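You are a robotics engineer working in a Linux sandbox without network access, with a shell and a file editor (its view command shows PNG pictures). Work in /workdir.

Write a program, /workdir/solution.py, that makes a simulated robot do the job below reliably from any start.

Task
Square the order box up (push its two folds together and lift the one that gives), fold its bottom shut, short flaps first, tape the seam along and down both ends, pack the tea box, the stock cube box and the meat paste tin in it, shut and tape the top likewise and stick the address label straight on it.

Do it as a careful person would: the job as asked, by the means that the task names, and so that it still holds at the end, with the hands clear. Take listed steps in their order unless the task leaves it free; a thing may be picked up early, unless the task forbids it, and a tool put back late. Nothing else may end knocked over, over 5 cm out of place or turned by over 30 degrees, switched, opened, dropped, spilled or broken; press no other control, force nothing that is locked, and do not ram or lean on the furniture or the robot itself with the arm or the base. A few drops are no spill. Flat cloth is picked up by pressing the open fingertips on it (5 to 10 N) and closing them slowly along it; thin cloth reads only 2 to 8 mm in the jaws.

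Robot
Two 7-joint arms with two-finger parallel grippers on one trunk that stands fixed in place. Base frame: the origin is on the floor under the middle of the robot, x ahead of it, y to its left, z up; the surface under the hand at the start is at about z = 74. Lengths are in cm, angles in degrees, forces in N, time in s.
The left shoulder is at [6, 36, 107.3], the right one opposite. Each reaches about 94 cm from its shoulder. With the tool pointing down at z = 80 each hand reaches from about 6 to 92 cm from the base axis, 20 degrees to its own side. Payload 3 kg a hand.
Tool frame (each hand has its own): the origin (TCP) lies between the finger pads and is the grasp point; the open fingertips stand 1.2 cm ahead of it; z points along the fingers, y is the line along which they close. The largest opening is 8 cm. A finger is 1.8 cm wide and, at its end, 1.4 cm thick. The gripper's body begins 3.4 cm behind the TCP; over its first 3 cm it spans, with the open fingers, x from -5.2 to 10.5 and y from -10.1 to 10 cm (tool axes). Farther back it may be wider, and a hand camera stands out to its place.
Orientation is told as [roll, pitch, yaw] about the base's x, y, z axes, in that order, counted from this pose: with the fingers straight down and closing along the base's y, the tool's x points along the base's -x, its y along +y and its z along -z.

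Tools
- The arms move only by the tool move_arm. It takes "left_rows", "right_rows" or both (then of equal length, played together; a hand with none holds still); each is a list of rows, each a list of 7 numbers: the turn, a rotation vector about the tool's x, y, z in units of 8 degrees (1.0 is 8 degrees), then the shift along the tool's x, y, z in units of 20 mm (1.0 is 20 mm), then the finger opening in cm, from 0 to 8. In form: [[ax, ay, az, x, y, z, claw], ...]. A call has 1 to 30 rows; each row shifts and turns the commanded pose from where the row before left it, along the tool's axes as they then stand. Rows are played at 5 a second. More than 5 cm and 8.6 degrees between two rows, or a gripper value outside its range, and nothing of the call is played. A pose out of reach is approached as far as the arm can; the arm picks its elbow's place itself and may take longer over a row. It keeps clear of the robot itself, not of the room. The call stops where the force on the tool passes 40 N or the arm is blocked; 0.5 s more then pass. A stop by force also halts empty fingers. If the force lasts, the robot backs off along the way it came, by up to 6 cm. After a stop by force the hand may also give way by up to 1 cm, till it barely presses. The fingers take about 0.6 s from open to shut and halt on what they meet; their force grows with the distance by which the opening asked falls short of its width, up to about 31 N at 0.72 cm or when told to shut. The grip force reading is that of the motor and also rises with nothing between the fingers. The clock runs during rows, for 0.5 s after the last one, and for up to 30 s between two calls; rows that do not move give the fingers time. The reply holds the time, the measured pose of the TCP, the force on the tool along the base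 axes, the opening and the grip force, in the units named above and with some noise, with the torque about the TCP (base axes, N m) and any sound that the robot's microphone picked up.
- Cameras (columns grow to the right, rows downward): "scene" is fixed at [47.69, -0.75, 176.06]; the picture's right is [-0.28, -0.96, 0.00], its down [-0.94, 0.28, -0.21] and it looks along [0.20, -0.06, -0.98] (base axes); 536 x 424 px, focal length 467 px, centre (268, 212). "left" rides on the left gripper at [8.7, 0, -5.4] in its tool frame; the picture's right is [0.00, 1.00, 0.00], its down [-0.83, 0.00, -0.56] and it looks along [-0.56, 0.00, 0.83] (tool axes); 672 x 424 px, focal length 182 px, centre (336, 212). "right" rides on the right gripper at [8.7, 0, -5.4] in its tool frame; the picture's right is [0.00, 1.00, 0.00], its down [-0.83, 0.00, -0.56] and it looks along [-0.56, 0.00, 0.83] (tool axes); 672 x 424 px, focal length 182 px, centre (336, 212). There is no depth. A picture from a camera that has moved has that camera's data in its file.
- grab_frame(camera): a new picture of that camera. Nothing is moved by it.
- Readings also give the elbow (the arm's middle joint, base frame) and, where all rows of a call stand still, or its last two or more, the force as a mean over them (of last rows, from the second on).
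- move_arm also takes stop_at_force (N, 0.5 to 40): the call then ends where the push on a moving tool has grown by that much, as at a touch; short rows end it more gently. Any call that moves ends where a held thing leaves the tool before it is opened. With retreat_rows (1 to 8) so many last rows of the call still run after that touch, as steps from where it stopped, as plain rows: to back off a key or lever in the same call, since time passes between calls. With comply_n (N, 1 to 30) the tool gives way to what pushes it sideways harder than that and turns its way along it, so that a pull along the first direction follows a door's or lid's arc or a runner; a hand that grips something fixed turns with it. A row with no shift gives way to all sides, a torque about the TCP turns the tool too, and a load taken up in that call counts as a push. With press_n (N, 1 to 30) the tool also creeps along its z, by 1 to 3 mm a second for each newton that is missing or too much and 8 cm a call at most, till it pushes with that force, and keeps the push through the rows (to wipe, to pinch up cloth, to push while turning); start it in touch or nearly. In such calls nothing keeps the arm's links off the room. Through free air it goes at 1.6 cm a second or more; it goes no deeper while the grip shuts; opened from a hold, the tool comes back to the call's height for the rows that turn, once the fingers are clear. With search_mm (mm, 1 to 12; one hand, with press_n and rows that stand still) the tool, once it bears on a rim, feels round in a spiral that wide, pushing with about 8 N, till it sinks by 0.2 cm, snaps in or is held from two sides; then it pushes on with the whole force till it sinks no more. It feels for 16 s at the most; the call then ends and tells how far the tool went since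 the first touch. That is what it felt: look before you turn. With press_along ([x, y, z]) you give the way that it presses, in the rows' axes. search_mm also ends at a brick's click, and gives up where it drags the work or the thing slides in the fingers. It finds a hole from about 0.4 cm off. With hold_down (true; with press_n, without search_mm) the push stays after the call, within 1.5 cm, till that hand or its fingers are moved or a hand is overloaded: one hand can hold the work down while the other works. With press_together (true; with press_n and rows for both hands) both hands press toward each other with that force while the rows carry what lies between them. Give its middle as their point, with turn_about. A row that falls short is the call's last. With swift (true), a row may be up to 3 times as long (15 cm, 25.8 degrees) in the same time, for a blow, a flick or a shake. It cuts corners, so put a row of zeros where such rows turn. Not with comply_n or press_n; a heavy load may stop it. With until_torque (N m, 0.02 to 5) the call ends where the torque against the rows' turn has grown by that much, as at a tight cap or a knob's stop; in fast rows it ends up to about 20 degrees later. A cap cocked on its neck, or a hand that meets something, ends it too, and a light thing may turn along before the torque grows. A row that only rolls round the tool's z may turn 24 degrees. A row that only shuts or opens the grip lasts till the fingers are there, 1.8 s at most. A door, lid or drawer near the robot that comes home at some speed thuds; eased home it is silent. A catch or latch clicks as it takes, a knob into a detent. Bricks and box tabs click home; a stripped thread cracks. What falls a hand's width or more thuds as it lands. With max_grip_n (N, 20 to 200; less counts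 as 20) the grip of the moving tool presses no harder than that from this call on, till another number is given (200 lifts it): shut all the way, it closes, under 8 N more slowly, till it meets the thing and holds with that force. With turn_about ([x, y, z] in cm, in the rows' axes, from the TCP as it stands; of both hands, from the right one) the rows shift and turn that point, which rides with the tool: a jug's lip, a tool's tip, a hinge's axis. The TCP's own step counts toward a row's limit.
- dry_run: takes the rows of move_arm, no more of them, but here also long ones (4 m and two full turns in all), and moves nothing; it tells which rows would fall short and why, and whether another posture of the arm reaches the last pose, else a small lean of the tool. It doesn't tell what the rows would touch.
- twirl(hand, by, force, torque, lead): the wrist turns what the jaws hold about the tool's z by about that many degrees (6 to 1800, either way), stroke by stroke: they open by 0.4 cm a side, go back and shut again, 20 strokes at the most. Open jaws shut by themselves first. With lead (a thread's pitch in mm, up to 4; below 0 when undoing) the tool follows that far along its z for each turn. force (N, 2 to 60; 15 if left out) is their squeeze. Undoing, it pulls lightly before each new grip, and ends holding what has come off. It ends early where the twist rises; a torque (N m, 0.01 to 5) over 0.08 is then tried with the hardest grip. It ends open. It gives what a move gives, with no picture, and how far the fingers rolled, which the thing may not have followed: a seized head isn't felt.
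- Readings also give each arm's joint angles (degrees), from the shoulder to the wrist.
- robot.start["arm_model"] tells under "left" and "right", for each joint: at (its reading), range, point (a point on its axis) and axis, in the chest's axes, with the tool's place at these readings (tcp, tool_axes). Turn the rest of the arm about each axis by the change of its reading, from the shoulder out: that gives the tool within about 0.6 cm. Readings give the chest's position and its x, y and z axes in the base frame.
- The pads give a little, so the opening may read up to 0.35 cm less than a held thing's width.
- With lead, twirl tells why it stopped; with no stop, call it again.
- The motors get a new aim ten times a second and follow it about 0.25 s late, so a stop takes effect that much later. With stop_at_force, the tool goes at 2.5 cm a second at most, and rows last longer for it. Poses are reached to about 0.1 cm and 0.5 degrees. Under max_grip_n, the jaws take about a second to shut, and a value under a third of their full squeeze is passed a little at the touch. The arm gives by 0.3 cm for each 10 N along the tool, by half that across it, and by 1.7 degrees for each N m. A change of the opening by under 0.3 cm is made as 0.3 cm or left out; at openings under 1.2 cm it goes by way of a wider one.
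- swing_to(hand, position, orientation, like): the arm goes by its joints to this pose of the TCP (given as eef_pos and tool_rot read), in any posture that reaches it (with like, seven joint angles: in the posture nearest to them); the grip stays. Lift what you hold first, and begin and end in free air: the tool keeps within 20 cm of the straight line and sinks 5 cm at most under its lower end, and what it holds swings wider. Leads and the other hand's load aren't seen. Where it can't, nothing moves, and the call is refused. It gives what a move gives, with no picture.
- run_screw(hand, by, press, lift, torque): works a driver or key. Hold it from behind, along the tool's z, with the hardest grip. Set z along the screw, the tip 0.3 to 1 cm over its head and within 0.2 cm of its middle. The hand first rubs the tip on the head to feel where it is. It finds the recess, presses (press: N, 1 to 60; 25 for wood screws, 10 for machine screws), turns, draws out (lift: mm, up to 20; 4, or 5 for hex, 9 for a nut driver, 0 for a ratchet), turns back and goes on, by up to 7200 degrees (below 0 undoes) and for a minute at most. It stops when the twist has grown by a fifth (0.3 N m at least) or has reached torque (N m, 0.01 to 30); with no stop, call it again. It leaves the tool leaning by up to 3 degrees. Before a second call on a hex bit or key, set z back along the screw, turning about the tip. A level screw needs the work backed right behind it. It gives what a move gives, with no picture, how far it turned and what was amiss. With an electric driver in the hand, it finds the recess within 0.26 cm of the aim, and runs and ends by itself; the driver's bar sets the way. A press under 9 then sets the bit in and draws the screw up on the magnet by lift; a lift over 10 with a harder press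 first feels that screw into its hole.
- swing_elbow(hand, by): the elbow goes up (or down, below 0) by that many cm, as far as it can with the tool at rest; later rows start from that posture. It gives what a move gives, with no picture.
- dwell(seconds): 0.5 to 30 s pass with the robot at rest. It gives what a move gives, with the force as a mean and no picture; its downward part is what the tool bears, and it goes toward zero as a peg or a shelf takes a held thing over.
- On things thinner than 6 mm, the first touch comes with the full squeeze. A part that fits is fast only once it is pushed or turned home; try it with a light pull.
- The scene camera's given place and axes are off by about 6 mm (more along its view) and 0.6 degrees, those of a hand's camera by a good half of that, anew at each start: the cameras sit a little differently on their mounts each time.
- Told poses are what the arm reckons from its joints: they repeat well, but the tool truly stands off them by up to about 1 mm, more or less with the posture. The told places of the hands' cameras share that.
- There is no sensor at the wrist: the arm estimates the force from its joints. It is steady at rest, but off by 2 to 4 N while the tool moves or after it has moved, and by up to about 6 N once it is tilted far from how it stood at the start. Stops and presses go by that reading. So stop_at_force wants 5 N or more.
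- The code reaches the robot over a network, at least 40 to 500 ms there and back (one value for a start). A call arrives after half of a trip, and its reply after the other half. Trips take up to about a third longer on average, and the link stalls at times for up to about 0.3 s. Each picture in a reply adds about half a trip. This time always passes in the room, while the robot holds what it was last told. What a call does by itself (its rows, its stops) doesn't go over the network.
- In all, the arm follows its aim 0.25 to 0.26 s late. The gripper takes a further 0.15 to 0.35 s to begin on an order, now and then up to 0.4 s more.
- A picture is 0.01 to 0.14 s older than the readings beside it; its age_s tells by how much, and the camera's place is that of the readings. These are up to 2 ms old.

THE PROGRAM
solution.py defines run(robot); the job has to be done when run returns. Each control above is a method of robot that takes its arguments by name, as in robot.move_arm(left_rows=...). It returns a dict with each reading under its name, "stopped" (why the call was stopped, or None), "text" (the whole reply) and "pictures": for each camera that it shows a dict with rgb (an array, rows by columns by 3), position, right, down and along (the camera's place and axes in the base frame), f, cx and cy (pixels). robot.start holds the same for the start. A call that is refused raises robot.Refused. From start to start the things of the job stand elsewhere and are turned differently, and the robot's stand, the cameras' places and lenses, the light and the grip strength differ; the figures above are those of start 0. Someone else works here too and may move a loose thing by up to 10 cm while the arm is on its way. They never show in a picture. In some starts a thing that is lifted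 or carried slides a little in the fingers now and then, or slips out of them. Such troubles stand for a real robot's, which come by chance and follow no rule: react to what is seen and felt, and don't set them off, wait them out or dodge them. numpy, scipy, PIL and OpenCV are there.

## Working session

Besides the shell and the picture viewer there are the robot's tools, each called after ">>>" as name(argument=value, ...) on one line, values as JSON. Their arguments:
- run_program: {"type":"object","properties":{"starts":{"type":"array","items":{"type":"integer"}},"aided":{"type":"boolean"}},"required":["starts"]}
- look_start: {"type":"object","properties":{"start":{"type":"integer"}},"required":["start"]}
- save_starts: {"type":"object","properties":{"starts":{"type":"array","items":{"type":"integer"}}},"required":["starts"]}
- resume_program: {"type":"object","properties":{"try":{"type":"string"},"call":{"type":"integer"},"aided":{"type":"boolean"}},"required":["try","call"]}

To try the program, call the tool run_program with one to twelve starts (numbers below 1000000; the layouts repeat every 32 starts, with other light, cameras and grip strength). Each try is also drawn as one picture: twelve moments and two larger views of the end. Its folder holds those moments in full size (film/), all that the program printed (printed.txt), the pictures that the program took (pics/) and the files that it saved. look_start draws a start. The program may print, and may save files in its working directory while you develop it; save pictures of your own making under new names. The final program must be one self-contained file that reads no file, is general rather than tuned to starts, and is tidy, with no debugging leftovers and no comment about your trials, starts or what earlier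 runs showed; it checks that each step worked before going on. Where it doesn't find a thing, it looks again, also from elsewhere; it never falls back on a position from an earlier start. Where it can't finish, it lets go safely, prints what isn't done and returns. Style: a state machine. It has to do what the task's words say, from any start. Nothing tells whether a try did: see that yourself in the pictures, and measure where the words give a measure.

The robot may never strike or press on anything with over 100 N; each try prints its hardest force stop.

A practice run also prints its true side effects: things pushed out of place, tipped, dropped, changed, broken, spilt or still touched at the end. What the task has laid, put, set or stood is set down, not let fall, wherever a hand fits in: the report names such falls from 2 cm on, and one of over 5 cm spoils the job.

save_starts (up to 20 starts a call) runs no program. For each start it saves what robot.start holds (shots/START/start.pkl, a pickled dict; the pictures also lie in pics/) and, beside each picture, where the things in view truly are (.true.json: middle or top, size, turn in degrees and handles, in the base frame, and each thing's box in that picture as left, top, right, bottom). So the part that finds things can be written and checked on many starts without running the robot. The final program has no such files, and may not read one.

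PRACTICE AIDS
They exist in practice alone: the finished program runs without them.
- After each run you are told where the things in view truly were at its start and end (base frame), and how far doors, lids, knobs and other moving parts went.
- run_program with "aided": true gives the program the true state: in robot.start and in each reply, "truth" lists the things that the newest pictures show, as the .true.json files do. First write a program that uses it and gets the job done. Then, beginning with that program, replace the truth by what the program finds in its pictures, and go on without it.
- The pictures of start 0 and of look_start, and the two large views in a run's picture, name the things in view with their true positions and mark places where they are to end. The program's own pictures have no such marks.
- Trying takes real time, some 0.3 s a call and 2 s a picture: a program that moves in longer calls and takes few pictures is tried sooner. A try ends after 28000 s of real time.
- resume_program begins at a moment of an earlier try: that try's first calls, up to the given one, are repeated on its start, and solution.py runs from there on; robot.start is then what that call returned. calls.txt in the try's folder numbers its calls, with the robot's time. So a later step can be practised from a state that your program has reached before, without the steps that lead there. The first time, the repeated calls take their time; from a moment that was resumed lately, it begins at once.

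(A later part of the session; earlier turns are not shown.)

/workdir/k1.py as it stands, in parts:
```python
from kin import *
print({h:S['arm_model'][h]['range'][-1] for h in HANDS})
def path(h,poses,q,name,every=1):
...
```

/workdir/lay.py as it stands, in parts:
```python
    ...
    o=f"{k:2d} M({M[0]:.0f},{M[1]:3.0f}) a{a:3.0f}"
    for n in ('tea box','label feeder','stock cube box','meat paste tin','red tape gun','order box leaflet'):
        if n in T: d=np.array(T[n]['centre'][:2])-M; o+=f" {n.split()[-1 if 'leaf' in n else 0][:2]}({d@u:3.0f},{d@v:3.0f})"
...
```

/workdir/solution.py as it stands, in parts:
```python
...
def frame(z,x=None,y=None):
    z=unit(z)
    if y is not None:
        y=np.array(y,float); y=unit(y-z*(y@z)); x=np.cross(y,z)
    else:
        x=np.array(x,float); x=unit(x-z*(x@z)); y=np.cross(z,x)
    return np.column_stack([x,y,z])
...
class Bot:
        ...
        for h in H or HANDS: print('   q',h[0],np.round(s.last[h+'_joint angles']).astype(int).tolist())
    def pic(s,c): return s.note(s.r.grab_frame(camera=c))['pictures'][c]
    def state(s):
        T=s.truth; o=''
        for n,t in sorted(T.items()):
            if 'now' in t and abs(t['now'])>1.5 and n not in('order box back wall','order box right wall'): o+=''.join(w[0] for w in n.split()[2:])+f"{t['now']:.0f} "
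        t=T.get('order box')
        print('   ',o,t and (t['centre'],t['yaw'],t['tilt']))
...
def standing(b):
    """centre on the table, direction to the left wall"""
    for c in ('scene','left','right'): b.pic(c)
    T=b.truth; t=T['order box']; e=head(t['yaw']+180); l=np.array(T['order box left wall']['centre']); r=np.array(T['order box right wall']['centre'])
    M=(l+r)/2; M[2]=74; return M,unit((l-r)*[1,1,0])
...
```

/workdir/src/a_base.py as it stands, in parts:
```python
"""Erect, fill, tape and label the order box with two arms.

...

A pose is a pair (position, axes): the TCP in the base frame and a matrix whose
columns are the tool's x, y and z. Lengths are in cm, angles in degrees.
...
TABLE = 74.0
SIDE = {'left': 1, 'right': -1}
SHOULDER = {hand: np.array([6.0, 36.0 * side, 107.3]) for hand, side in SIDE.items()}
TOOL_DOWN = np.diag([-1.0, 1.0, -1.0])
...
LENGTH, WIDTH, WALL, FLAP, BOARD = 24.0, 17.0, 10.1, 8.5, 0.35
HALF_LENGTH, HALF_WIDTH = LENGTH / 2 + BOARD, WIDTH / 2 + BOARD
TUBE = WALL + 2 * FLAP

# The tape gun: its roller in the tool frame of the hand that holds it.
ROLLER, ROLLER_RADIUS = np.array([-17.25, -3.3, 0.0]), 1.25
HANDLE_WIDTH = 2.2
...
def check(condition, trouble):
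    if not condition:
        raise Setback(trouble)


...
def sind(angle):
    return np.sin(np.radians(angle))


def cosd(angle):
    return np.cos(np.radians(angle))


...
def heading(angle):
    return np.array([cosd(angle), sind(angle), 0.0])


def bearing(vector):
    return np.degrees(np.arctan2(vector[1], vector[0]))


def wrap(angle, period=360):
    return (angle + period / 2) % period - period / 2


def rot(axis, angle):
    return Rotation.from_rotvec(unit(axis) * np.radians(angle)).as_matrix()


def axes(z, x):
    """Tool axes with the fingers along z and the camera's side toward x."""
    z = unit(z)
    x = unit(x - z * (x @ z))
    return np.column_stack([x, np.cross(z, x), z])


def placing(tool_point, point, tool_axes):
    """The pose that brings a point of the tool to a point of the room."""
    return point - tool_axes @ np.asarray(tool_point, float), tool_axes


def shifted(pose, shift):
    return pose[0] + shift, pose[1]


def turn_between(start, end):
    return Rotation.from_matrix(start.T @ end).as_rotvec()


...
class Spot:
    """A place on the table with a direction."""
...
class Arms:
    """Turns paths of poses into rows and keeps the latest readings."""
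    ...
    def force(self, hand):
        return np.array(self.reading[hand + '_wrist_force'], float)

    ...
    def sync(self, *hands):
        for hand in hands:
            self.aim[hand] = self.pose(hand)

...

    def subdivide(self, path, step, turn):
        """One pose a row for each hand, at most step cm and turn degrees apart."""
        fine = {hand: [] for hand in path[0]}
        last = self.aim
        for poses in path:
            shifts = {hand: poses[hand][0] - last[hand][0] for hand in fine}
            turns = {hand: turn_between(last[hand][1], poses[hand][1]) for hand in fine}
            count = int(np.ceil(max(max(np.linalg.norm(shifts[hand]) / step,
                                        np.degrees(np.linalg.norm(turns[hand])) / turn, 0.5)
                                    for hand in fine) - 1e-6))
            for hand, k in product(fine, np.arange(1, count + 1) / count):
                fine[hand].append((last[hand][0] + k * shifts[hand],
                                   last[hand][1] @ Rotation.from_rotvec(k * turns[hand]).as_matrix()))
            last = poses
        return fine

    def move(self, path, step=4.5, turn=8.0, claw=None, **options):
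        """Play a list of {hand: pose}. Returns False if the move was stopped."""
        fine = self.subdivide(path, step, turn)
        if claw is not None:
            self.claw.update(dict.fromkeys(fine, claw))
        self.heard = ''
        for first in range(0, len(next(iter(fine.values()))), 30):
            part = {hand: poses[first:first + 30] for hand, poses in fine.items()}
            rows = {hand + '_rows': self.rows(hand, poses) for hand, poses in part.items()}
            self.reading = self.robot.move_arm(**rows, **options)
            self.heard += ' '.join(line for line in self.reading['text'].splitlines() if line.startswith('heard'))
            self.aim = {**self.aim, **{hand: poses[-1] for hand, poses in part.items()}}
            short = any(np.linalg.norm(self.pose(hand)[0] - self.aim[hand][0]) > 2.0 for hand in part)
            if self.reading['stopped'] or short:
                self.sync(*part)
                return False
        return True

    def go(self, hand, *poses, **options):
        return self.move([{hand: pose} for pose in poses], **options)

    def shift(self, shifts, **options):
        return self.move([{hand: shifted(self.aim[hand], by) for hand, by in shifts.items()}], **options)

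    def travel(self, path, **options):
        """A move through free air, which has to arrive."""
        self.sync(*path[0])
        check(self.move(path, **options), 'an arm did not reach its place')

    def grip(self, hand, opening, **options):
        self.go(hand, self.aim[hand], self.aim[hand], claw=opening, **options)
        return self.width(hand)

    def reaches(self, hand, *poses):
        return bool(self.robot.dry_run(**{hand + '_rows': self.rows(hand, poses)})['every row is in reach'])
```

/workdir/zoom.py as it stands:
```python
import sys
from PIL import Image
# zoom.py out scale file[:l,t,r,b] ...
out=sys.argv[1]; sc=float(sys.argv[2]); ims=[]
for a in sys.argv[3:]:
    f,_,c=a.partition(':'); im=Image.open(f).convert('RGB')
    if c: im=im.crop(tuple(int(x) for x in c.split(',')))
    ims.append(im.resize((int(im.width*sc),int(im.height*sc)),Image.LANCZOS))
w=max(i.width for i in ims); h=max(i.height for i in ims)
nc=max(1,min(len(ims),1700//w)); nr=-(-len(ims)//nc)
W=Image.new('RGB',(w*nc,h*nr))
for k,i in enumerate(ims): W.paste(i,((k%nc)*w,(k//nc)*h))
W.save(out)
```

```bash
cd /workdir/src && python - <<'E'
s=open('a_base.py').read()
old=s[s.index("    def subdivide("):s.index("    def go(self")]
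new='''    def subdivide(self, path, step, turn, pivot):
        """One pose a row for each hand. The tool's point pivot goes in straight lines."""
        fine = {hand: [] for hand in path[0]}
        last = self.aim
        for poses in path:
            starts = {hand: last[hand][0] + last[hand][1] @ pivot for hand in fine}
            shifts = {hand: poses[hand][0] + poses[hand][1] @ pivot - starts[hand] for hand in fine}
            turns = {hand: turn_between(last[hand][1], poses[hand][1]) for hand in fine}
            count = int(np.ceil(max(max(np.linalg.norm(shifts[hand]) / step,
                                        np.degrees(np.linalg.norm(turns[hand])) / turn, 0.5)
                                    for hand in fine) - 1e-6))
            for hand, k in product(fine, np.arange(1, count + 1) / count):
                tool_axes = last[hand][1] @ Rotation.from_rotvec(k * turns[hand]).as_matrix()
                fine[hand].append(placing(pivot, starts[hand] + k * shifts[hand], tool_axes))
            last = poses
        return fine

    def move(self, path, step=4.5, turn=8.0, claw=None, pivot=np.zeros(3), **options):
        """Play a list of {hand: pose}, at most step cm and turn degrees a row. False if stopped."""
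        fine = self.subdivide(path, step, turn, pivot)
        if claw is not None:
            self.claw.update(dict.fromkeys(fine, claw))
        self.heard = ''
        for first in range(0, len(next(iter(fine.values()))), 30):
            part = {hand: poses[first:first + 30] for hand, poses in fine.items()}
            rows = {hand + '_rows': self.rows(hand, poses) for hand, poses in part.items()}
            self.reading = self.robot.move_arm(**rows, **options)
            self.heard += ' '.join(line for line in self.reading['text'].splitlines() if line.startswith('heard'))
            self.aim = {**self.aim, **{hand: poses[-1] for hand, poses in part.items()}}
            short = any(np.linalg.norm(self.pose(hand)[0] - self.aim[hand][0]) > 2.0 for hand in part)
            if self.reading['stopped'] or short:
                self.sync(*part)
                return False
        return True

'''
s=s.replace(old,new)
s=s.replace("""        return bool(self.robot.dry_run(**{hand + '_rows': self.rows(hand, poses)})['every row is in reach'])
""","""        return 'every row is in reach' in self.robot.dry_run(**{hand + '_rows': self.rows(hand, poses)})['text']

    def bear_down(self, hand, force, unloaded):
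        \"\"\"From a touch, press down until the hand bears that force more than unloaded.\"\"\"
        for _ in range(4):
            missing = force - (self.force(hand) - unloaded)[2]
            if missing < 2:
                return
            self.shift({hand: -min(missing / 35, 0.4) * Z})
""")
open('a_base.py','w').write(s)
E
cat > c_job.py <<'E'


# --------------------------------------------------------------- clearance

def gripper_outline(opening):
    """Points on the outside of a gripper, in its tool frame."""
    body = product((-2.2, 2.2), np.linspace(-10, 10, 9), (-3.4, -10))
    block = product((-5.2,), (-1.5, 1.5), (-4.6, -8))
    camera = product((6, 8, 10.5), (-1.5, 1.5), (-4.6, -7.5))
    wrist = [(5 * cosd(a), 5 * sind(a), z) for a in range(0, 360, 45) for z in (-14, -20)]
    fingers = product((-0.9, 0.9), np.outer((-1, 1), (opening / 2, opening / 2 + 1.4)).ravel(), (1.2,))
    return np.array([*body, *block, *camera, *wrist, *fingers], float)


def clearance(points, spot, size):
    """How far the points keep from a block that stands on the table; below 0 inside it."""
    local = (np.atleast_2d(points) - spot.centre) @ np.column_stack([spot.along, spot.across, Z])
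    excess = np.abs(local) - [size[0] / 2, size[1] / 2, size[2]]
    return np.min(np.linalg.norm(np.maximum(excess, 0), axis=1) + np.minimum(excess.max(axis=1), 0))


def pointing_down(swing, tilt=0.0, lean=0.0):
    """Tool axes with the camera swung round from the robot's side, lowered by tilt, the jaws leaning."""
    return rot(Z, swing) @ TOOL_DOWN @ rot(Y, -tilt) @ rot(X, lean)


# --------------------------------------------------------------------- job

@dataclass(frozen=True)
class Stowage:
    """How one of the goods is held and where it goes on the floor of the box."""
    place: tuple        # its middle, along and across the box
    camera_side: int    # toward which long wall the hand camera points
    overhang: float     # how far its middle lies from the TCP toward the camera
    grip_height: float  # the TCP above its underside
    tilt: float = 0.0
    lean: float = 0.0


# The hand all but fills the box, and the short flaps sweep its ends when they are
# creased. So the goods go in near the middle, the lowest first.
STOWAGE = {
    'stock cube box': Stowage((3.65, -0.3), -1, 2.5, 2.1, lean=20.0),
    'meat paste tin': Stowage((-1.4, 4.95), -1, 0.0, 3.0, tilt=25.0),
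    'tea box': Stowage((-1.75, -3.2), 1, -0.15, 3.5),
}

STEPS = ['square the box up', 'fold the bottom shut', 'tape the bottom', 'pack the goods',
         'fold the top shut', 'tape the top', 'stick the label on']


class Job:
    """The state machine. Each state is a method that returns the next one."""

    TRIES = 4

    def __init__(self, robot):
        self.arms = Arms(robot)
        self.eyes = Eyes(robot)
        self.box = None
        self.bench = None
        self.things = {}
        self.gun_home = None
        self.upright = False
        self.packed = []
        self.done = []

    def run(self, state='survey'):
        setbacks = {}
        while state:
            try:
                state = self.step(state)
            except (Setback, self.arms.robot.Refused) as trouble:
                print(f'{state}: {trouble}')
                setbacks[state] = setbacks.get(state, 0) + 1
                self.withdraw()
                if setbacks[state] == self.TRIES:
                    break
        missing = [step for step in STEPS if step not in self.done]
        print('Not done: ' + ', '.join(missing) if missing else 'The order is packed, taped and labelled.')

    def step(self, state):
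        return getattr(self, state)()

    def withdraw(self):
        pass

    # ---- shared moves

    @property
    def deck(self):
        """The height of the shut end of the box."""
        return 10.64 if self.upright else 18.87

    def lookout(self, hand, spot):
        return spot.centre + [-13.0, 22.0 * SIDE[hand], 39.0], pointing_down(0, tilt=20)

    def stand_back(self, spot=None):
        self.arms.travel([{hand: self.lookout(hand, spot or self.box) for hand in SIDE}], claw=8)

    def find_box(self, shape):
        self.stand_back()
        self.box = self.eyes.box(shape, self.box, self.upright)
        return self.box

    def rise(self, height, *hands):
        """Lift the hands straight up to at least that height over the table."""
        hands = hands or SIDE
        self.arms.sync(*hands)
        self.arms.shift({hand: max(0, TABLE + height - self.arms.aim[hand][0][2]) * Z for hand in hands})

    # ---- states

    def survey(self):
        self.stand_back(Spot(66, -4, 0))
        self.box = self.eyes.box('flat', None, False)
        self.things = {name: self.eyes.thing(name, SIDE) for name in SIZE}
        self.gun_home = self.things['tape gun']
        return 'square'

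    def choose_bench(self):
        """Where to work: within easy reach, about where the blank lay and clear of the other things."""
        def merit(spot):
            room = min(clearance(spot.centre, other, SIZE[name]) - (21 if name == 'label feeder' else 17.5)
                       for name, other in self.things.items())
            return min(room, 0) + 0.1 * min(room, 4) - 0.05 * abs(spot.y + 8) - 0.1 * abs(spot.x - 62)
        xs = np.maximum(np.arange(60, 66), self.box.x - 11)
        return max((Spot(x, self.box.y + dy, -12) for x, dy in product(xs, range(-12, 13))), key=merit)

    def square(self):
        """Push the folds together, lift the one that gives and bend it well past upright."""
        arms = self.arms

        def hands(shear, squeeze, lift=0.0, roll=None, lean=None, shift=0.0):
            """Finger sides at both folds. Sheared far over, the tube rolls on its lower edge."""
            u, v = self.box.along, self.box.across
            if roll is None:
                roll = np.interp(shear, (40, 80), (0, 1)) * np.degrees(
                    np.arctan2(WIDTH * sind(shear), LENGTH + WIDTH * cosd(shear)))
                lift += np.interp(shear, (7, 22, 60, 80), (0, 3, 3, 0)) if cramped else 0
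            if lean is None:
                lean = max(0, shear - roll - 42) - (np.interp(shear, (10, 25), (22, 0)) if cramped else 0)
            left = LENGTH * (v * cosd(roll) + Z * sind(roll))
            right = WIDTH * (-v * cosd(shear - roll) + Z * sind(shear - roll))
            edge = self.box.point(0, -shift - (left + right) @ v / 2, BOARD + lift)
            gap = np.interp(shear, (2, 90), (0, 0.25)) - squeeze
            steep = shear - roll - lean
            dodge = max(0, 4.3 * sind(steep) - 5.8 * cosd(steep)) / sind(shear - roll)
            return {'left': placing((-0.9, 0, 1.2), edge + left + (gap + dodge) * v, rot(u, -lean) @ axes(-Z, v)),
                    'right': placing((-0.9, 0, 1.0), edge + right - gap * v, axes(-Z, -v))}

        cramped = False
        position, tool_axes = hands(2, -0.8)['left']
        outline = position + gripper_outline(4) @ tool_axes.T
        cramped = clearance(outline, self.things['label feeder'], SIZE['label feeder']) < 1.5
        arms.travel([hands(2, 0, 14)], claw=4)
        self.box = self.eyes.box('flat', self.box, False)
        self.bench = self.choose_bench()

        # Coming down inside the folds and moving out nudges aside what lies too near them.
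        arms.travel([hands(2, 2, 5)])
        check(arms.move([hands(2, 2, 1), hands(2, -0.8, 1), hands(2, -0.8)], step=0.5, stop_at_force=12),
              'the fingers met something on their way to the folds')
        unloaded = arms.force('left') - arms.force('right')
        arms.move([hands(2, 0.4), hands(7, 0.4), hands(7, 0.9)], step=0.2)
        check((arms.force('left') - arms.force('right') - unloaded) @ self.box.across > 12,
              'the fingers found no folds to push')
        shears = np.linspace(7, 131, 22)[1:]
        check(arms.move([hands(shear, np.interp(shear, (7, 25), (0.9, 0.4))) for shear in shears], step=1.2),
              'the blank jammed')
        arms.move([hands(120, 0.4), hands(110, 0.4), hands(103, 0.4, roll=30, shift=1),
                   hands(98, 0.4, roll=20, lean=36, shift=2), hands(92, 0.4, roll=10, lean=30, shift=3),
                   hands(86, 0.4, roll=4, lean=20, shift=3), hands(80, 0.4, roll=0, lean=10, shift=3)], step=1.2)
        arms.move([hands(80, -2, roll=0, lean=10, shift=3), hands(80, -3, 3, roll=0, lean=0, shift=3)], step=0.5)
        arms.shift({'left': 14 * Z, 'right': 2 * Z - 3 * self.box.across})
        self.rise(26)
        self.box = Spot(*self.box.point(0, -5)[:2], self.box.yaw)
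        return 'stand_on_end'

    def stand_on_end(self):
        """Clamp the tube between the hands and stand it up with its bottom flaps on top."""
        arms, tube = self.arms, self.find_box('lying')
        hold, toward_bottom, tilt, roll = 12.5, 1.2, 25, -35

        def hands(point, yaw, turn, gaps):
            v = heading(yaw + 90)
            return {hand: placing((0.9, 0, 1.2), point + side * (HALF_LENGTH + gap) * v,
                                  rot(v, roll + turn) @ axes(-side * v * cosd(tilt) - Z * sind(tilt), Z))
                    for (hand, side), gap in zip(SIDE.items(), np.broadcast_to(gaps, 2))}

        def at_tube(height, gaps):
            return hands(tube.point(-toward_bottom, 0, height), tube.yaw, 0, gaps)

        def at_bench(height, turn, gap):
            return hands(self.bench.centre + [hold - HALF_WIDTH, 0, height], 0, turn, gap)

        arms.travel([at_tube(28, (3, 6))], claw=5)
        check(arms.move([at_tube(hold - 1, (1.5, 5))], step=2), 'a hand met something beside the tube')
        unloaded = arms.force('left') - arms.force('right')
        arms.move([at_tube(hold - 1, (0.5, 2.5)), at_tube(hold, 0), at_tube(hold, -0.5)], step=0.5)
        check((arms.force('left') - arms.force('right') - unloaded) @ tube.across > 6, 'the hands missed the tube')
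        standing = TUBE / 2 + toward_bottom + 0.15
        check(arms.move([at_tube(21.5, -0.5)] + [at_bench(21.5, turn, -0.5) for turn in range(15, 91, 15)], step=1.5),
              'the tube met something as it was turned')
        arms.move([at_bench(standing, 90, -0.5)], step=0.7)
        arms.move([at_bench(standing, 90, 1.5)], step=0.3)
        arms.move([at_bench(standing + 6, 90, 3), at_bench(37, 90, 7)])
        self.box = replace(self.bench, yaw=-90)
        self.done.append('square the box up')
        return 'fold_short_flaps'

    def fold_short_flaps(self):
        """Bend both short flaps far into the box, so that they spring back only to level."""
        arms, box = self.arms, self.find_box('open')
        hinge = self.deck - 0.62
        crosswise = abs(box.yaw) > 45

        def hands(angle, radius, gap=0.0, up=0.0):
            poses = {}
            for hand, side in SIDE.items():
                out = -side * box.along
                aside = -box.across if crosswise else side * box.across
                tool_axes = rot(np.cross(Z, out), np.interp(angle, (0, 50), (-15, 0))) @ axes(
                    -Z, aside * cosd(28) + out * sind(28))
                inner = -np.sign(tool_axes[:, 1] @ out)
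                tip = (np.interp(angle, (70, 100), (0, 0.9)), inner * np.interp(angle, (70, 100), (5.4, 4.0)), 1.2)
                flap, face = Z * cosd(angle) - out * sind(angle), out * cosd(angle) + Z * sind(angle)
                point = box.point(up=hinge + up) + LENGTH / 2 * out + 2 * aside + radius * flap + (BOARD + gap) * face
                poses[hand] = placing(tip, point, tool_axes)
            return poses

        def fold(angles):
            return [hands(angle, np.interp(angle, (0, 90, 128, 135), (7, 5, 4, 3.8))) for angle in angles]

        arms.travel([hands(0, 7, 1.8, 5)], claw=8)
        check(arms.move([hands(0, 7, 1.8)], step=0.5, stop_at_force=10), 'a finger came down on a flap')
        check(arms.move(fold(range(0, 121, 10)), step=1), 'the short flaps jammed')
        check(arms.move(fold(range(125, 166, 5)), step=0.4, stop_at_force=14), 'the short flaps met something')
        arms.move(fold([165]) * 10)
        arms.move([hands(angle, 4.2) for angle in range(150, 69, -10)], step=1)
        self.rise(self.deck + 14)
        return 'turn_lengthwise' if crosswise else 'fold_long_flaps'

    def turn_lengthwise(self):
        """Take the box by a long flap and slide it round until its seam points away from the robot."""
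        arms, box = self.arms, self.find_box('short flaps shut')

        def pinch(k, up=0.0):
            spot = Spot(*(np.array([box.x, box.y, box.yaw]) * (1 - k)
                          + np.array([self.bench.x, self.bench.y, self.bench.yaw]) * k))
            return spot.point(0, -(WIDTH + BOARD) / 2, self.deck + FLAP - 2.3 + up), axes(-Z, spot.along)

        arms.travel([{'right': pinch(0, 8)}], claw=5)
        check(arms.go('right', pinch(0), step=2), 'the hand came down on the box')
        check(0.15 < arms.grip('right', 0) < 0.8, 'the jaws missed the flap')
        check(arms.go('right', *map(pinch, np.linspace(0, 1, 13)[1:]), step=1.5), 'the box met something')
        arms.grip('right', 4)
        arms.go('right', pinch(1, 8))
        arms.travel([{'right': pinch(0.3, 12)}])
        self.box = self.bench
        return 'fold_long_flaps'

    def fold_long_flaps(self):
        arms, box = self.arms, self.find_box('short flaps shut')

        def hands(angle, gap=0.0, up=0.0):
            poses = {}
            for hand, side in SIDE.items():
                out = side * box.across
                flap, face = Z * cosd(angle) - out * sind(angle), out * cosd(angle) + Z * sind(angle)
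                point = (box.point(0, side * WIDTH / 2, self.deck - 0.27 + up)
                         + max(3.75, 6 - angle / 40) * flap + (BOARD + gap) * face)
                poses[hand] = placing((np.interp(angle, (55, 75), (-0.9, 0.9)), 0, 1.2), point,
                                      rot(np.cross(Z, out), 25) @ axes(-Z, out))
            return poses

        arms.travel([hands(0, 3, 8)], claw=5)
        arms.move([hands(0, 1.5)], step=2)
        check(arms.move([hands(angle) for angle in range(0, 61, 10)], step=1, stop_at_force=15),
              'the long flaps jammed on the short ones')
        arms.move([hands(angle) for angle in (70, 80, 90, 98)], step=1)
        arms.move([hands(angle) for angle in range(80, 19, -10)], step=1)
        arms.move([hands(20, 3, 10)])
        self.done.append('fold the top shut' if self.upright else 'fold the bottom shut')
        return 'tape'

    def tape(self):
        self.find_box('long flaps ajar')
        self.hold_flaps()
        self.take_gun()
        self.run_tape()
        self.return_gun()
        self.rise(self.deck + 12, 'left')
        self.done.append('tape the top' if self.upright else 'tape the bottom')
        return 'label' if self.upright else 'turn_upright'

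    def hold_flaps(self):
        """The left hand holds both long flaps down near the robot's end."""
        def pose(up):
            return placing((0.9, 0, 1.2), self.box.point(-8, 0, self.deck + up),
                           rot(self.box.across, -25) @ axes(-Z, -self.box.along))

        self.arms.travel([{'left': pose(10)}], claw=8)
        unloaded = self.arms.force('left')
        check(self.arms.go('left', pose(-0.2), step=1), 'the long flaps would not go down')
        self.arms.bear_down('left', 22, unloaded)

    def hold_edge(self):
        """The left hand moves out of the gun's way and holds the box by its left edge."""
        arms, box = self.arms, self.box

        def pose(across, up):
            return placing((-0.9, 0, 1.2), box.point(2, across, self.deck + up),
                           axes(-box.across * sind(55) - Z * cosd(55), Z))

        position, tool_axes = arms.aim['left']
        aside = position + 8 * Z + 24 * box.across
        arms.go('left', (position + 5 * Z, tool_axes), (aside, axes(-Z, -box.along)), step=3)
        arms.travel([{'left': p} for p in ((aside, axes(-Z, -box.across)), pose(15, 4), pose(7.6, 1.2))], claw=6)
        unloaded = arms.force('left')
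        arms.go('left', pose(7.6, -0.2), step=0.4)
        arms.bear_down('left', 20, unloaded)

    def gun_grip(self, gun, up=0.0):
        return gun.point(up=2.9 + up), axes(-Z, -gun.along)

    def take_gun(self):
        arms = self.arms
        arms.travel([{'right': shifted(self.gun_grip(self.things['tape gun'], 22), -6 * X)}], claw=8)
        gun = self.things['tape gun'] = self.eyes.thing('tape gun', ['right'])
        arms.travel([{'right': self.gun_grip(gun, 6)}], claw=5)
        check(arms.go('right', self.gun_grip(gun), step=0.5, stop_at_force=10), 'the hand came down on the tape gun')
        check(abs(arms.grip('right', 0, max_grip_n=200) - HANDLE_WIDTH) < 0.25, 'the jaws missed the tape gun')
        arms.go('right', self.gun_grip(gun, 18), step=2.5)

    def gun_waiting(self):
        return self.box.point(4, -28, 29), axes(self.box.across, Z)

    def run_tape(self):
        """Roll the tape up the far end, along the seam and down the near end, and cut it."""
        arms, box = self.arms, self.box
        roller = ROLLER.copy()
        tail = -5.6

        def gun(along, up, tilt=0.0, across=0.0):
            return placing(roller, box.point(along, across, self.deck + up),
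                           rot(box.across, -tilt) @ axes(box.across, Z))

        def roll(*points, **options):
            arrived = arms.go('right', *[gun(*point) for point in points], pivot=roller, **options)
            check(abs(arms.width('right') - HANDLE_WIDTH) < 0.4, 'the tape gun twisted in the jaws')
            return arrived

        def roller_at():
            offset = arms.point('right', roller) - box.point(up=self.deck)
            return offset @ box.along, offset[2]

        arms.travel([{'right': pose} for pose in (self.gun_waiting(), gun(15.5, -2, 0, -15), gun(15.5, tail))],
                    step=2.5, turn=6)
        arms.sync('right')
        wall = HALF_LENGTH + ROLLER_RADIUS
        roll((wall - 0.95, tail), (wall - 0.95, -0.6), step=0.5)
        check('rip' in arms.heard, 'the tape did not take on the far end')
        roll((wall - 0.95, 0.85), (wall - 1.1, 1.35), (12, 1.6, 10), step=0.4, turn=4)
        roll((12, 0.3, 10), step=0.1, stop_at_force=6)
        roller[0] -= roller_at()[1] - ROLLER_RADIUS
        level = ROLLER_RADIUS - 0.22
        roll((12, level + 0.05, 10), (10, level, 18), (6, level, 20), step=0.5)
        self.hold_edge()
        roll((-10, level, 20), step=0.7)
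        check('rip' in arms.heard, 'the tape did not take along the seam')
        roll((-11, level, 40), (-11.5, level - 0.25, 60), (-12.2, level - 0.35, 78), step=0.4, turn=5)
        roll((-13.5, 0.5, 78), (-14, -0.3, 78), (-14, -0.9, 78), step=0.3)
        arms.sync('right')
        check(not roll((-12.5, -0.9, 78), step=0.1, stop_at_force=6), 'the roller found no near end')
        wall = roller_at()[0]
        roll((wall + 0.15, -0.9, 78), (wall + 0.15, tail - 0.3, 78), step=0.5)
        check('rip' in arms.heard, 'the tape did not take on the near end')
        for tilt in (48, 41, 35, 29, 23):
            roll((wall, tail - 0.3, tilt), step=0.5, turn=3)
            if 'snap' in arms.heard:
                break
        check('snap' in arms.heard, 'the tape was not cut')
        roll((wall - 5, tail - 0.3, tilt), step=1)
        arms.go('right', gun(wall - 5, 0, tilt), gun(wall - 5, 0, 10, -24), step=2.5, turn=6)

    def return_gun(self):
        arms = self.arms
        arms.travel([{'right': self.gun_waiting()}, {'right': self.gun_grip(self.gun_home, 18)},
                     {'right': self.gun_grip(self.gun_home, 3)}], step=2.5, turn=6)
        arms.go('right', self.gun_grip(self.gun_home, -0.2), step=0.3, stop_at_force=7)
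        arms.grip('right', 5)
        self.rise(24, 'right')
        self.things['tape gun'] = self.gun_home

    def turn_upright(self):
        """Clamp the box by its long walls and turn it over."""
        arms, box = self.arms, self.find_box('shut')
        hold = 11.5

        def hands(spot, height, turn, gap):
            tilt = np.interp(turn, (0, 30, 150, 180), (42, 38, -30, -35))
            tip = (-0.9 * np.sign(tilt), 0, 1.2)
            poses = {}
            for hand, side in SIDE.items():
                out = side * spot.across
                tool_axes = rot(spot.across, turn) @ axes(-out * cosd(tilt) - Z * sind(tilt),
                                                          out * sind(tilt) - Z * cosd(tilt))
                reach = tool_axes @ tip @ out
                poses[hand] = spot.point(up=height) + (HALF_WIDTH + gap - reach) * out - (
                    tool_axes @ (0, 0, 1.2) - (tool_axes @ (0, 0, 1.2) @ out) * out), tool_axes
            return poses

        arms.travel([hands(box, 27, 0, 5)], claw=8)
        check(arms.move([hands(box, hold + 4, 0, 2.5), hands(box, hold, 0, 1.5)], step=2),
              'a hand met something beside the box')
        unloaded = arms.force('left') - arms.force('right')
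        arms.move([hands(box, hold, 0, -0.45)], step=0.4)
        check((arms.force('left') - arms.force('right') - unloaded) @ box.across > 6, 'the hands missed the box')
        check(arms.move([hands(box, 21, 0, -0.45)] + [hands(self.bench, 21, turn, -0.45) for turn in range(6, 181, 6)],
                        step=1.5), 'the box met something as it was turned')
        arms.move([hands(self.bench, self.deck - hold + 0.1, 180, -0.45)], step=0.8)
        arms.move([hands(self.bench, self.deck - hold + 0.1, 180, 1.5)], step=0.3)
        arms.move([hands(self.bench, 14, 180, 4), hands(self.bench, 30, 180, 10)])
        self.box, self.upright = self.bench, True
        return 'pack'

    def pack(self):
        name = next(name for name in STOWAGE if name not in self.packed)
        self.find_box('open')
        hand = 'left' if self.things[name].y > self.box.y else 'right'
        swing = self.pick(hand, name)
        self.stow(hand, name, swing)
        self.packed.append(name)
        del self.things[name]
        if len(self.packed) < len(STOWAGE):
            return 'pack'
        self.done.append('pack the goods')
        return 'fold_short_flaps'

    def grips(self, hand, name):
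        """The ways to take one of the goods, the best first, as (swing, pose)."""
        spot, stowage = self.things[name], STOWAGE[name]
        obstacles = [(other, SIZE[key]) for key, other in self.things.items() if key != name]
        obstacles.append((self.box, (2 * HALF_LENGTH, 2 * HALF_WIDTH, self.deck + FLAP)))
        easy = bearing(spot.centre - SHOULDER[hand]) - 30 * SIDE[hand]
        turns = range(0, 360, 20) if stowage.tilt else (0, 180)
        outline = gripper_outline(min(8, SIZE[name][1] + 2.4))
        ways = []
        for turn, lean in product(turns, (0, -12, 12)):
            swing = easy + wrap(spot.yaw + turn - easy)
            tool_axes = pointing_down(swing, stowage.tilt, lean)
            position = spot.point(up=stowage.grip_height) + stowage.overhang * heading(swing)
            room = min(clearance(position + outline @ tool_axes.T, *obstacle) for obstacle in obstacles)
            if room > 0.3 and abs(swing - easy) < 125:
                ways.append((abs(swing - easy) / 100 + abs(lean) / 12 - min(room, 2), swing, (position, tool_axes)))
        return [way[1:] for way in sorted(ways, key=lambda way: way[0])]

    def pick(self, hand, name):
        arms, width = self.arms, SIZE[name][1]
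        ways = self.grips(hand, name)
        check(ways, f'there is no room to take the {name}')
        swing, pose = ways[0]
        arms.travel([{hand: (pose[0] + 26 * Z - 6 * X, pointing_down(swing / 2))}, {hand: shifted(pose, 11 * Z)}])
        self.things[name] = self.eyes.thing(name, [hand])
        swing, pose = min(self.grips(hand, name), key=lambda way: np.linalg.norm(turn_between(pose[1], way[1][1])))
        arms.travel([{hand: shifted(pose, 4 * Z)}], claw=min(8, width + 2.4))
        check(arms.go(hand, pose, step=0.5, stop_at_force=8), f'the hand came down on the {name}')
        check(abs(arms.grip(hand, 0, max_grip_n=20) - width + 0.1) < 0.4, f'the jaws missed the {name}')
        arms.go(hand, shifted(pose, 8 * Z), step=2)
        return swing

    def stow(self, hand, name, swing):
        arms, box, stowage = self.arms, self.box, STOWAGE[name]
        width = SIZE[name][1]
        final_swing = box.yaw - 90 * stowage.camera_side
        level = pointing_down(final_swing)
        tool_axes = rot(box.across, -stowage.lean) @ pointing_down(final_swing, stowage.tilt)
        # It comes down on the lower edge of its near side.
        edge = (rot(box.across, -stowage.lean) @ (stowage.overhang * level[:, 0] - width / 2 * box.along
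                                                   - stowage.grip_height * Z))
        position = box.point(stowage.place[0] - width / 2, stowage.place[1], BOARD) - edge
        entry = box.point(2.3 if stowage.lean else 0.7 * stowage.place[0],
                          -stowage.camera_side * (4.95 if stowage.tilt else 2.65), 25)
        start = arms.aim[hand][0]
        arms.travel([{hand: (start + (TABLE + 25 - start[2]) * Z - 3 * X, pointing_down(swing, stowage.tilt))},
                     {hand: ((start + entry) / 2 * (1, 1, 0) + (TABLE + 26) * Z,
                             pointing_down((swing + final_swing) / 2, stowage.tilt))},
                     {hand: (entry, tool_axes)}], step=3)
        self.eyes.thing(name, [hand])
        check(arms.go(hand, (entry - 14 * Z, tool_axes), (position + 4 * Z, tool_axes), step=0.5, stop_at_force=8),
              f'the {name} met the box on its way in')
        if not arms.go(hand, (position, tool_axes), step=0.3, stop_at_force=6):
            check(arms.pose(hand)[0][2] - position[2] < 1.6, f'the {name} came down on something')
            arms.shift({hand: 0.15 * Z})
        arms.grip(hand, width + 0.7)
        arms.go(hand, (position + 4 * Z, tool_axes), (entry - 14 * Z, tool_axes), (entry, tool_axes), step=1.5)
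        self.eyes.thing(name, [hand])

    def label(self):
        self.find_box('shut')
        return None


def run(robot):
    Job(robot).run()
E
cat > b_stub.py <<'E'

SIZE = {'tea box': (10.0, 5.5, 4.0), 'stock cube box': (7.5, 4.8, 2.8), 'meat paste tin': (5.4, 5.4, 3.8),
        'label feeder': (12.0, 12.0, 7.6), 'tape gun': (37.0, 17.0, 5.8)}
class Eyes:
    def __init__(self, robot): self.robot = robot
E
cat > d_dev.py <<'E'

# ================= development harness =================
import pickle, json, base64, traceback
LOG=open('log.txt','w')
def log(*a): print(*a,file=LOG,flush=True)
def r1(v,n=1): return str(np.round(np.asarray(v,float),n).tolist()).replace(', ',',')
class Spy:
    def __init__(s,r,n=0):
        s.r=r; s.start=r.start; s.Refused=r.Refused; s.n=n; s.truth={}; s.npic=0; s.shots=[]; s.note(r.start); s.clock=r.start.get('clock',0); s.tag=''
    def note(s,o):
        for x in o.get('truth') or []: s.truth[x['name']]=x
    def __getattr__(s,k):
        f=getattr(s.r,k)
        def g(**kw):
            s.n+=1; o=f(**kw); s.note(o); s.clock=o.get('clock',s.clock)
            if k=='move_arm':
                t=f"{s.n} t{s.clock:.0f}"
                for h in SIDE:
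                    if h+'_rows' in kw: t+=f" {h[0]}{r1(np.array(o[h+'_eef_pos'])-[0,0,74])} F{np.round(o[h+'_wrist_force']).astype(int).tolist()} w{o[h+'_width']:.2f}".replace(', ',',')+(f" q{np.round(o[h+'_joint angles']).astype(int).tolist()}".replace(', ',',') if JOINTS or o['stopped'] and 'changed by' not in o['stopped'] else '')
                ex=[l for l in o['text'].split('\n') if not l.startswith(('left','right','chest','clock','stop'))]
                st=o['stopped'] or ''
                log(t,'TOUCH' if 'changed by as much' in st else st[:200],' | '.join(ex)[:200])
            elif k=='grab_frame':
                p=o['pictures'][kw['camera']]; s.npic+=1
                s.shots.append(dict(n=s.n,cam=kw['camera'],tag=s.tag,truth=o.get('truth'),**{a:np.array(p[a]) for a in ('position','right','down','along','f','cx','cy')}))
                pickle.dump(s.shots,open('shots.pkl','wb'))
            elif k=='dry_run': log(s.n,'dry',o['text'][:150])
            return o
        return g
    def state(s):
        o=''
        for n,t in sorted(s.truth.items()):
            if 'now' in t and abs(t['now'])>1.5 and n not in('order box back wall','order box right wall'): o+=''.join(w[0] for w in n.split()[2:])+f"{t['now']:.0f} "
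        t=s.truth.get('order box')
        return o+str(t and (t['centre'],t['yaw'],t['tilt']))
def true_box(T,shape,near):
    t=T['order box']; c=np.array(t['centre'])
    if shape=='flat':
        a=t['yaw']+90; return Spot(*(c-8.5*heading(a+90))[:2],a)
    if shape=='lying':
        a=t['yaw']+90; return Spot(*(c-8.85*cosd(T['order box left wall']['now'])*heading(a+90))[:2],a)
    l,r,k=[np.array(T[f'order box {n} wall']['centre']) for n in ('left','right','back')]
    a=near.yaw+wrap(bearing(l-r)-near.yaw,180)
    return Spot(*((l+r)/2)[:2],a)
def true_thing(T,name):
    if name=='tape gun':
        t=T['red tape gun']; return Spot(*(np.array(t['handles'][0])+6.1*heading(t['yaw']))[:2],t['yaw'])
    t=T[name]; return Spot(*t['centre'][:2],t['yaw'])
class TrueEyes(Eyes):
    def box(s,shape,near,upright):
        s.robot.tag=f'box:{shape}:{int(upright)}'
        for h in SIDE: s.robot.grab_frame(camera=h)
        b=true_box(s.robot.truth,shape,near); log('   BOX',shape,r1([b.x,b.y,b.yaw]),s.robot.state()); return b
    def thing(s,name,hands):
        s.robot.tag='thing:'+name
        if len(hands)==1: s.robot.grab_frame(camera=list(hands)[0])
        t=s.robot.truth['red tape gun' if name=='tape gun' else name]; log('   THING',name,t['centre'],t['yaw'],t['tilt'])
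        return true_thing(s.robot.truth,name)
class DevJob(Job):
    def step(s,state):
        spy=s.arms.robot
        d={k:v for k,v in s.__dict__.items() if k not in('arms','eyes')}
        e={k:v for k,v in s.eyes.__dict__.items() if k!='robot' and k!='arms'}
        blob=plain(dict(state=state,job=d,eyes=e,claw=s.arms.claw,aim=s.arms.aim,reading={k:v for k,v in s.arms.reading.items() if k not in('pictures','truth','arm_model')},truth=spy.truth,n=spy.n))
        pickle.dump(blob,open(f'state_{spy.n}.pkl','wb'))
        log(f'== {state} call {spy.n} t{spy.clock:.0f}')
        if state in STOP and s.started: raise SystemExit
        s.started=True
        try: return super().step(state)
        except Setback as e:
            log('SETBACK',e)
            if HALT: print('SETBACK',state,e); raise SystemExit
            raise
def plain(x):
    if isinstance(x,Spot): return ('Spot',x.x,x.y,x.yaw)
    if isinstance(x,dict): return {k:plain(v) for k,v in x.items()}
    return x
def unplain(x):
    if isinstance(x,tuple) and len(x)==4 and isinstance(x[0],str) and x[0]=='Spot': return Spot(*x[1:])
    if isinstance(x,dict): return {k:unplain(v) for k,v in x.items()}
    return x
def run(robot):
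    B=unplain(pickle.loads(base64.b64decode(RESUME))) if RESUME else None
    spy=Spy(robot,B['n'] if B else 0)
    if B: spy.start=B['reading']; spy.truth={**B['truth'],**spy.truth}
    job=DevJob(spy)
    if TRUE: job.eyes.__class__=TrueEyes
    if B:
        job.__dict__.update(B['job']); job.eyes.__dict__.update(B['eyes']); job.arms.claw=B['claw']; job.arms.aim=B['aim']
    job.started=False
    try:
        if 'experiment' in globals(): experiment(job,spy)
        else: job.run(*([B['state']] if B else []))
    except SystemExit: pass
    except Exception: print(traceback.format_exc()[-900:])
    log('END',spy.state())
E
cat > ../mk.py <<'E'
import sys,argparse,base64,glob,os
p=argparse.ArgumentParser(); p.add_argument('-r',nargs=2); p.add_argument('--stop',default=''); p.add_argument('--final',action='store_true'); p.add_argument('--see',action='store_true'); p.add_argument('--go',action='store_true'); p.add_argument('-j',action='store_true'); p.add_argument('-e')
a=p.parse_args(); S='/workdir/src/'
vis='b_vision.py' if os.path.exists(S+'b_vision.py') else 'b_stub.py'
s=''.join(open(S+f).read() for f in ('a_base.py',vis,'c_job.py'))
if not a.final:
    R=''
    if a.r:
        d=glob.glob(f'/workdir/runs/{int(a.r[0]):03d}_*')[0]; R=base64.b64encode(open(f'{d}/state_{a.r[1]}.pkl','rb').read()).decode(); print(d,a.r[1])
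    s+=f"\nRESUME={R!r}; STOP={a.stop.split(',')!r}; TRUE={not a.see}; HALT={not a.go}; JOINTS={a.j}\n"+open(S+'d_dev.py').read()
    if a.e: s+=open(a.e).read()
open('/workdir/solution.py','w').write(s); compile(s,'solution.py','exec')
E
cd /workdir; python mk.py -j
```

```text
(no output)
```

```bash
cd /workdir; sed -i 's/(42, 38, -30, -35)/(42, 38, -24, -26)/; s/Stowage((3.65, -0.3), -1, 2.5, 2.1/Stowage((3.65, -0.3), -1, 2.7, 2.1/' src/c_job.py; python mk.py -j
```

```text
(no output)
```

>>> run_program(starts=[2], aided=true)

```text
start 2: the program ran to its end; ended at 2 s after 3 calls; force stops 0; side effects: none; picture: runs/031_start2/film.png
truly, at the start (base frame, cm): order box middle [66.0, 3.9, 74.2], turned -78.0 degrees; tea box middle [62.3, 26.2, 76.0], turned -25.0 degrees; order box inside top [61.6, 3.0, 82.8], turned -78.0 degrees; stock cube box middle [71.2, -34.9, 75.4], turned -179.0 degrees; meat paste tin middle [55.9, -30.9, 75.9], turned -151.0 degrees; address label middle [80.3, 27.4, 81.5], turned -104.0 degrees; order box left wall middle [65.3, 7.3, 74.9], turned to 2.0 degrees (shut 90.0, open 0.0); order box left bottom flap middle [56.5, 5.5, 74.9], turned to 0.0 degrees (shut 90.0, open 0.0); order box left top flap middle [74.1, 9.1, 74.9], turned to 0.0 degrees (shut 90.0, open 0.0); order box back bottom flap middle [60.2, -14.7, 75.2], turned to 0.0 degrees (shut 90.0, open 0.0); order box right bottom flap middle [61.3, -18.0, 74.5], turned to -0.0 degrees (shut 90.0, open 0.0); label feeder middle [82.8, 26.7, 77.7], turned -104.0 degrees; order box back wall middle [69.4, -12.8, 75.2], turned to 178.0 degrees (shut 90.0, open 0.0); order box front bottom flap middle [56.8, 2.0, 74.2], turned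 to 0.0 degrees (shut 90.0, open 0.0); order box right wall middle [70.1, -16.2, 74.5], turned to 2.0 degrees (shut 90.0, open 0.0); order box front top flap middle [75.2, 5.7, 74.2], turned to 0.0 degrees (shut 90.0, open 0.0)
truly, at the end (base frame, cm): tea box middle [62.3, 26.2, 76.0], turned -25.0 degrees; order box inside top [61.6, 3.0, 82.8], turned -78.0 degrees; stock cube box middle [71.2, -34.9, 75.4], turned -179.0 degrees; meat paste tin middle [55.9, -30.9, 75.9], turned -151.0 degrees; address label middle [80.3, 27.4, 81.5], turned -104.0 degrees; order box back bottom flap middle [60.2, -14.7, 75.2], turned to 0.0 degrees (shut 90.0, open 0.0); order box right bottom flap middle [61.3, -18.0, 74.5], turned to -0.0 degrees (shut 90.0, open 0.0); order box left bottom flap middle [56.5, 5.5, 74.9], turned to 0.0 degrees (shut 90.0, open 0.0); order box left wall middle [65.3, 7.3, 74.9], turned to 2.0 degrees (shut 90.0, open 0.0); order box front bottom flap middle [56.8, 2.0, 74.2], turned to 0.0 degrees (shut 90.0, open 0.0); order box right wall middle [70.1, -16.2, 74.5], turned to 2.0 degrees (shut 90.0, open 0.0); order box back wall middle [69.4, -12.8, 75.2], turned to 178.0 degrees (shut 90.0, open 0.0); order box left top flap middle [74.1, 9.1, 74.9], turned to 0.0 degrees (shut 90.0, open 0.0)
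truly, parts that move: order box left wall turns from 90 (shut) to 0 (open) degrees: 2 at the start, 2 to 2 on the way, 2 at the end; order box left bottom flap turns from 90 (shut) to 0 (open) degrees: 0 at the start, 0 to 0 on the way, 0 at the end; order box left top flap turns from 90 (shut) to 0 (open) degrees: 0 at the start, 0 to 0 on the way, 0 at the end; order box back bottom flap turns from 90 (shut) to 0 (open) degrees: 0 at the start, 0 to 0 on the way, 0 at the end; order box right bottom flap turns from 90 (shut) to 0 (open) degrees: -0 at the start, -0 to -0 on the way, -0 at the end; order box back wall turns from 90 (shut) to 0 (open) degrees: 178 at the start, 178 to 178 on the way, 178 at the end; order box front bottom flap turns from 90 (shut) to 0 (open) degrees: 0 at the start, 0 to 0 on the way, 0 at the end; order box right wall turns from 90 (shut) to 0 (open) degrees: 2 at the start, 2 to 2 on the way, 2 at the end
Traceback (most recent call last):
  File "solution.py", line 822, in run
    else: job.run(*([B['state']] if B else []))
          ~~~~~~~^^^^^^^^^^^^^^^^^^^^^^^^^^^^^^
  File "solution.py", line 293, in run
    state = self.step(state)
  File "solution.py", line 798, in step
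    try: return super().step(state)
                ~~~~~~~~~~~~^^^^^^^
  File "solution.py", line 304, in step
    return getattr(self, state)()
           ~~~~~~~~~~~~~~~~~~~~^^
  File "solution.py", line 338, in survey
    self.things = {name: self.eyes.thing(name, SIDE) for name in SIZE}
                         ~~~~~~~~~~~~~~~^^^^^^^^^^^^
  File "solution.py", line 786, in thing
    t=s.robot.truth['red tape gun' if name=='tape gun' else name]; log('   THING',name,t['centre'],t['yaw'],t['tilt'])
      ~~~~~~~~~~~~~^^^^^^^^^^^^^^^^^^^^^^^^^^^^^^^^^^^^^^^^^^^^^^
KeyError: 'red tape gun'
```

```bash
cd /workdir; ls runs/031_start2 runs/031_start2/pics; python zoom.py v/a.png 1.2 runs/031_start2/pics/*left.png runs/031_start2/pics/*right.png
```

```text
runs/031_start2:
calls.txt
film
film.png
log.txt
pics
printed.txt
shots.pkl
solution.py
state_0.pkl

runs/031_start2/pics:
000_left.json
000_left.png
000_right.json
000_right.png
000_scene.json
000_scene.png
002_left.json
002_left.png
003_right.json
003_right.png
```

View /workdir/v/a.png

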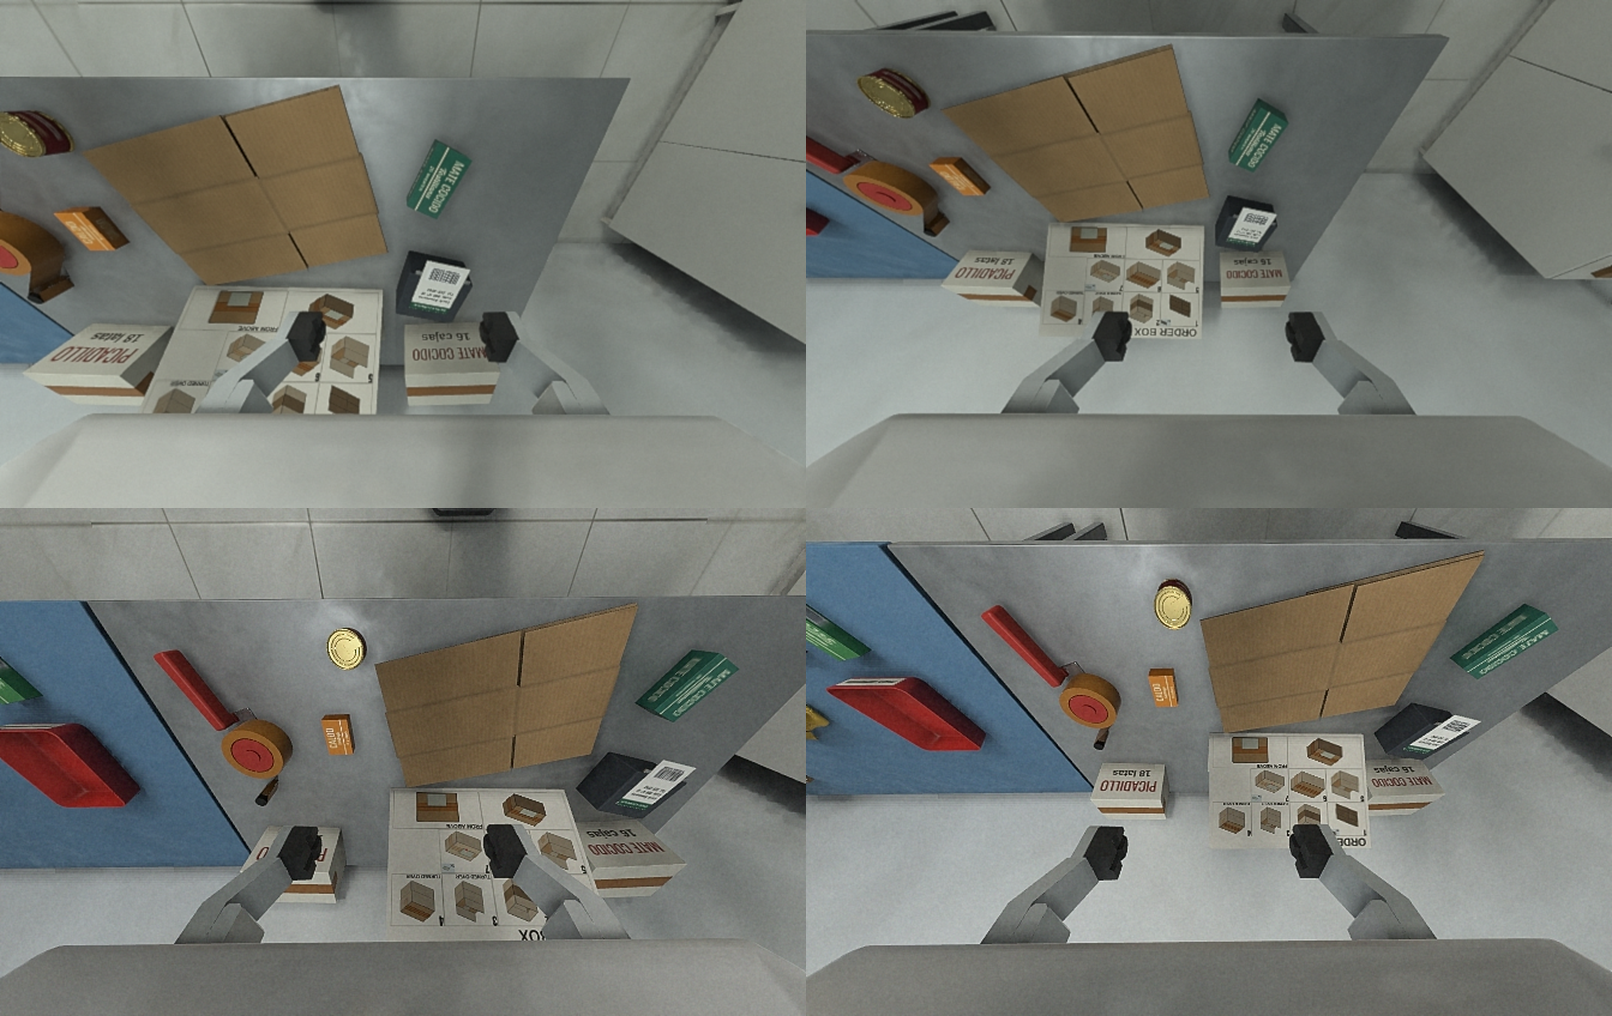

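```bash
cd /workdir; python - <<'E'
s=open('src/d_dev.py').read()
s=s.replace("""        t=s.robot.truth['red tape gun' if""","""        s.robot.truth.setdefault('red tape gun',dict(centre=[0,0,0],handles=[[61.8,-56.9,76.9]],yaw=16,tilt=0))
        t=s.robot.truth['red tape gun' if""")
open('src/d_dev.py','w').write(s)
E
python mk.py -j
```

```text
(no output)
```

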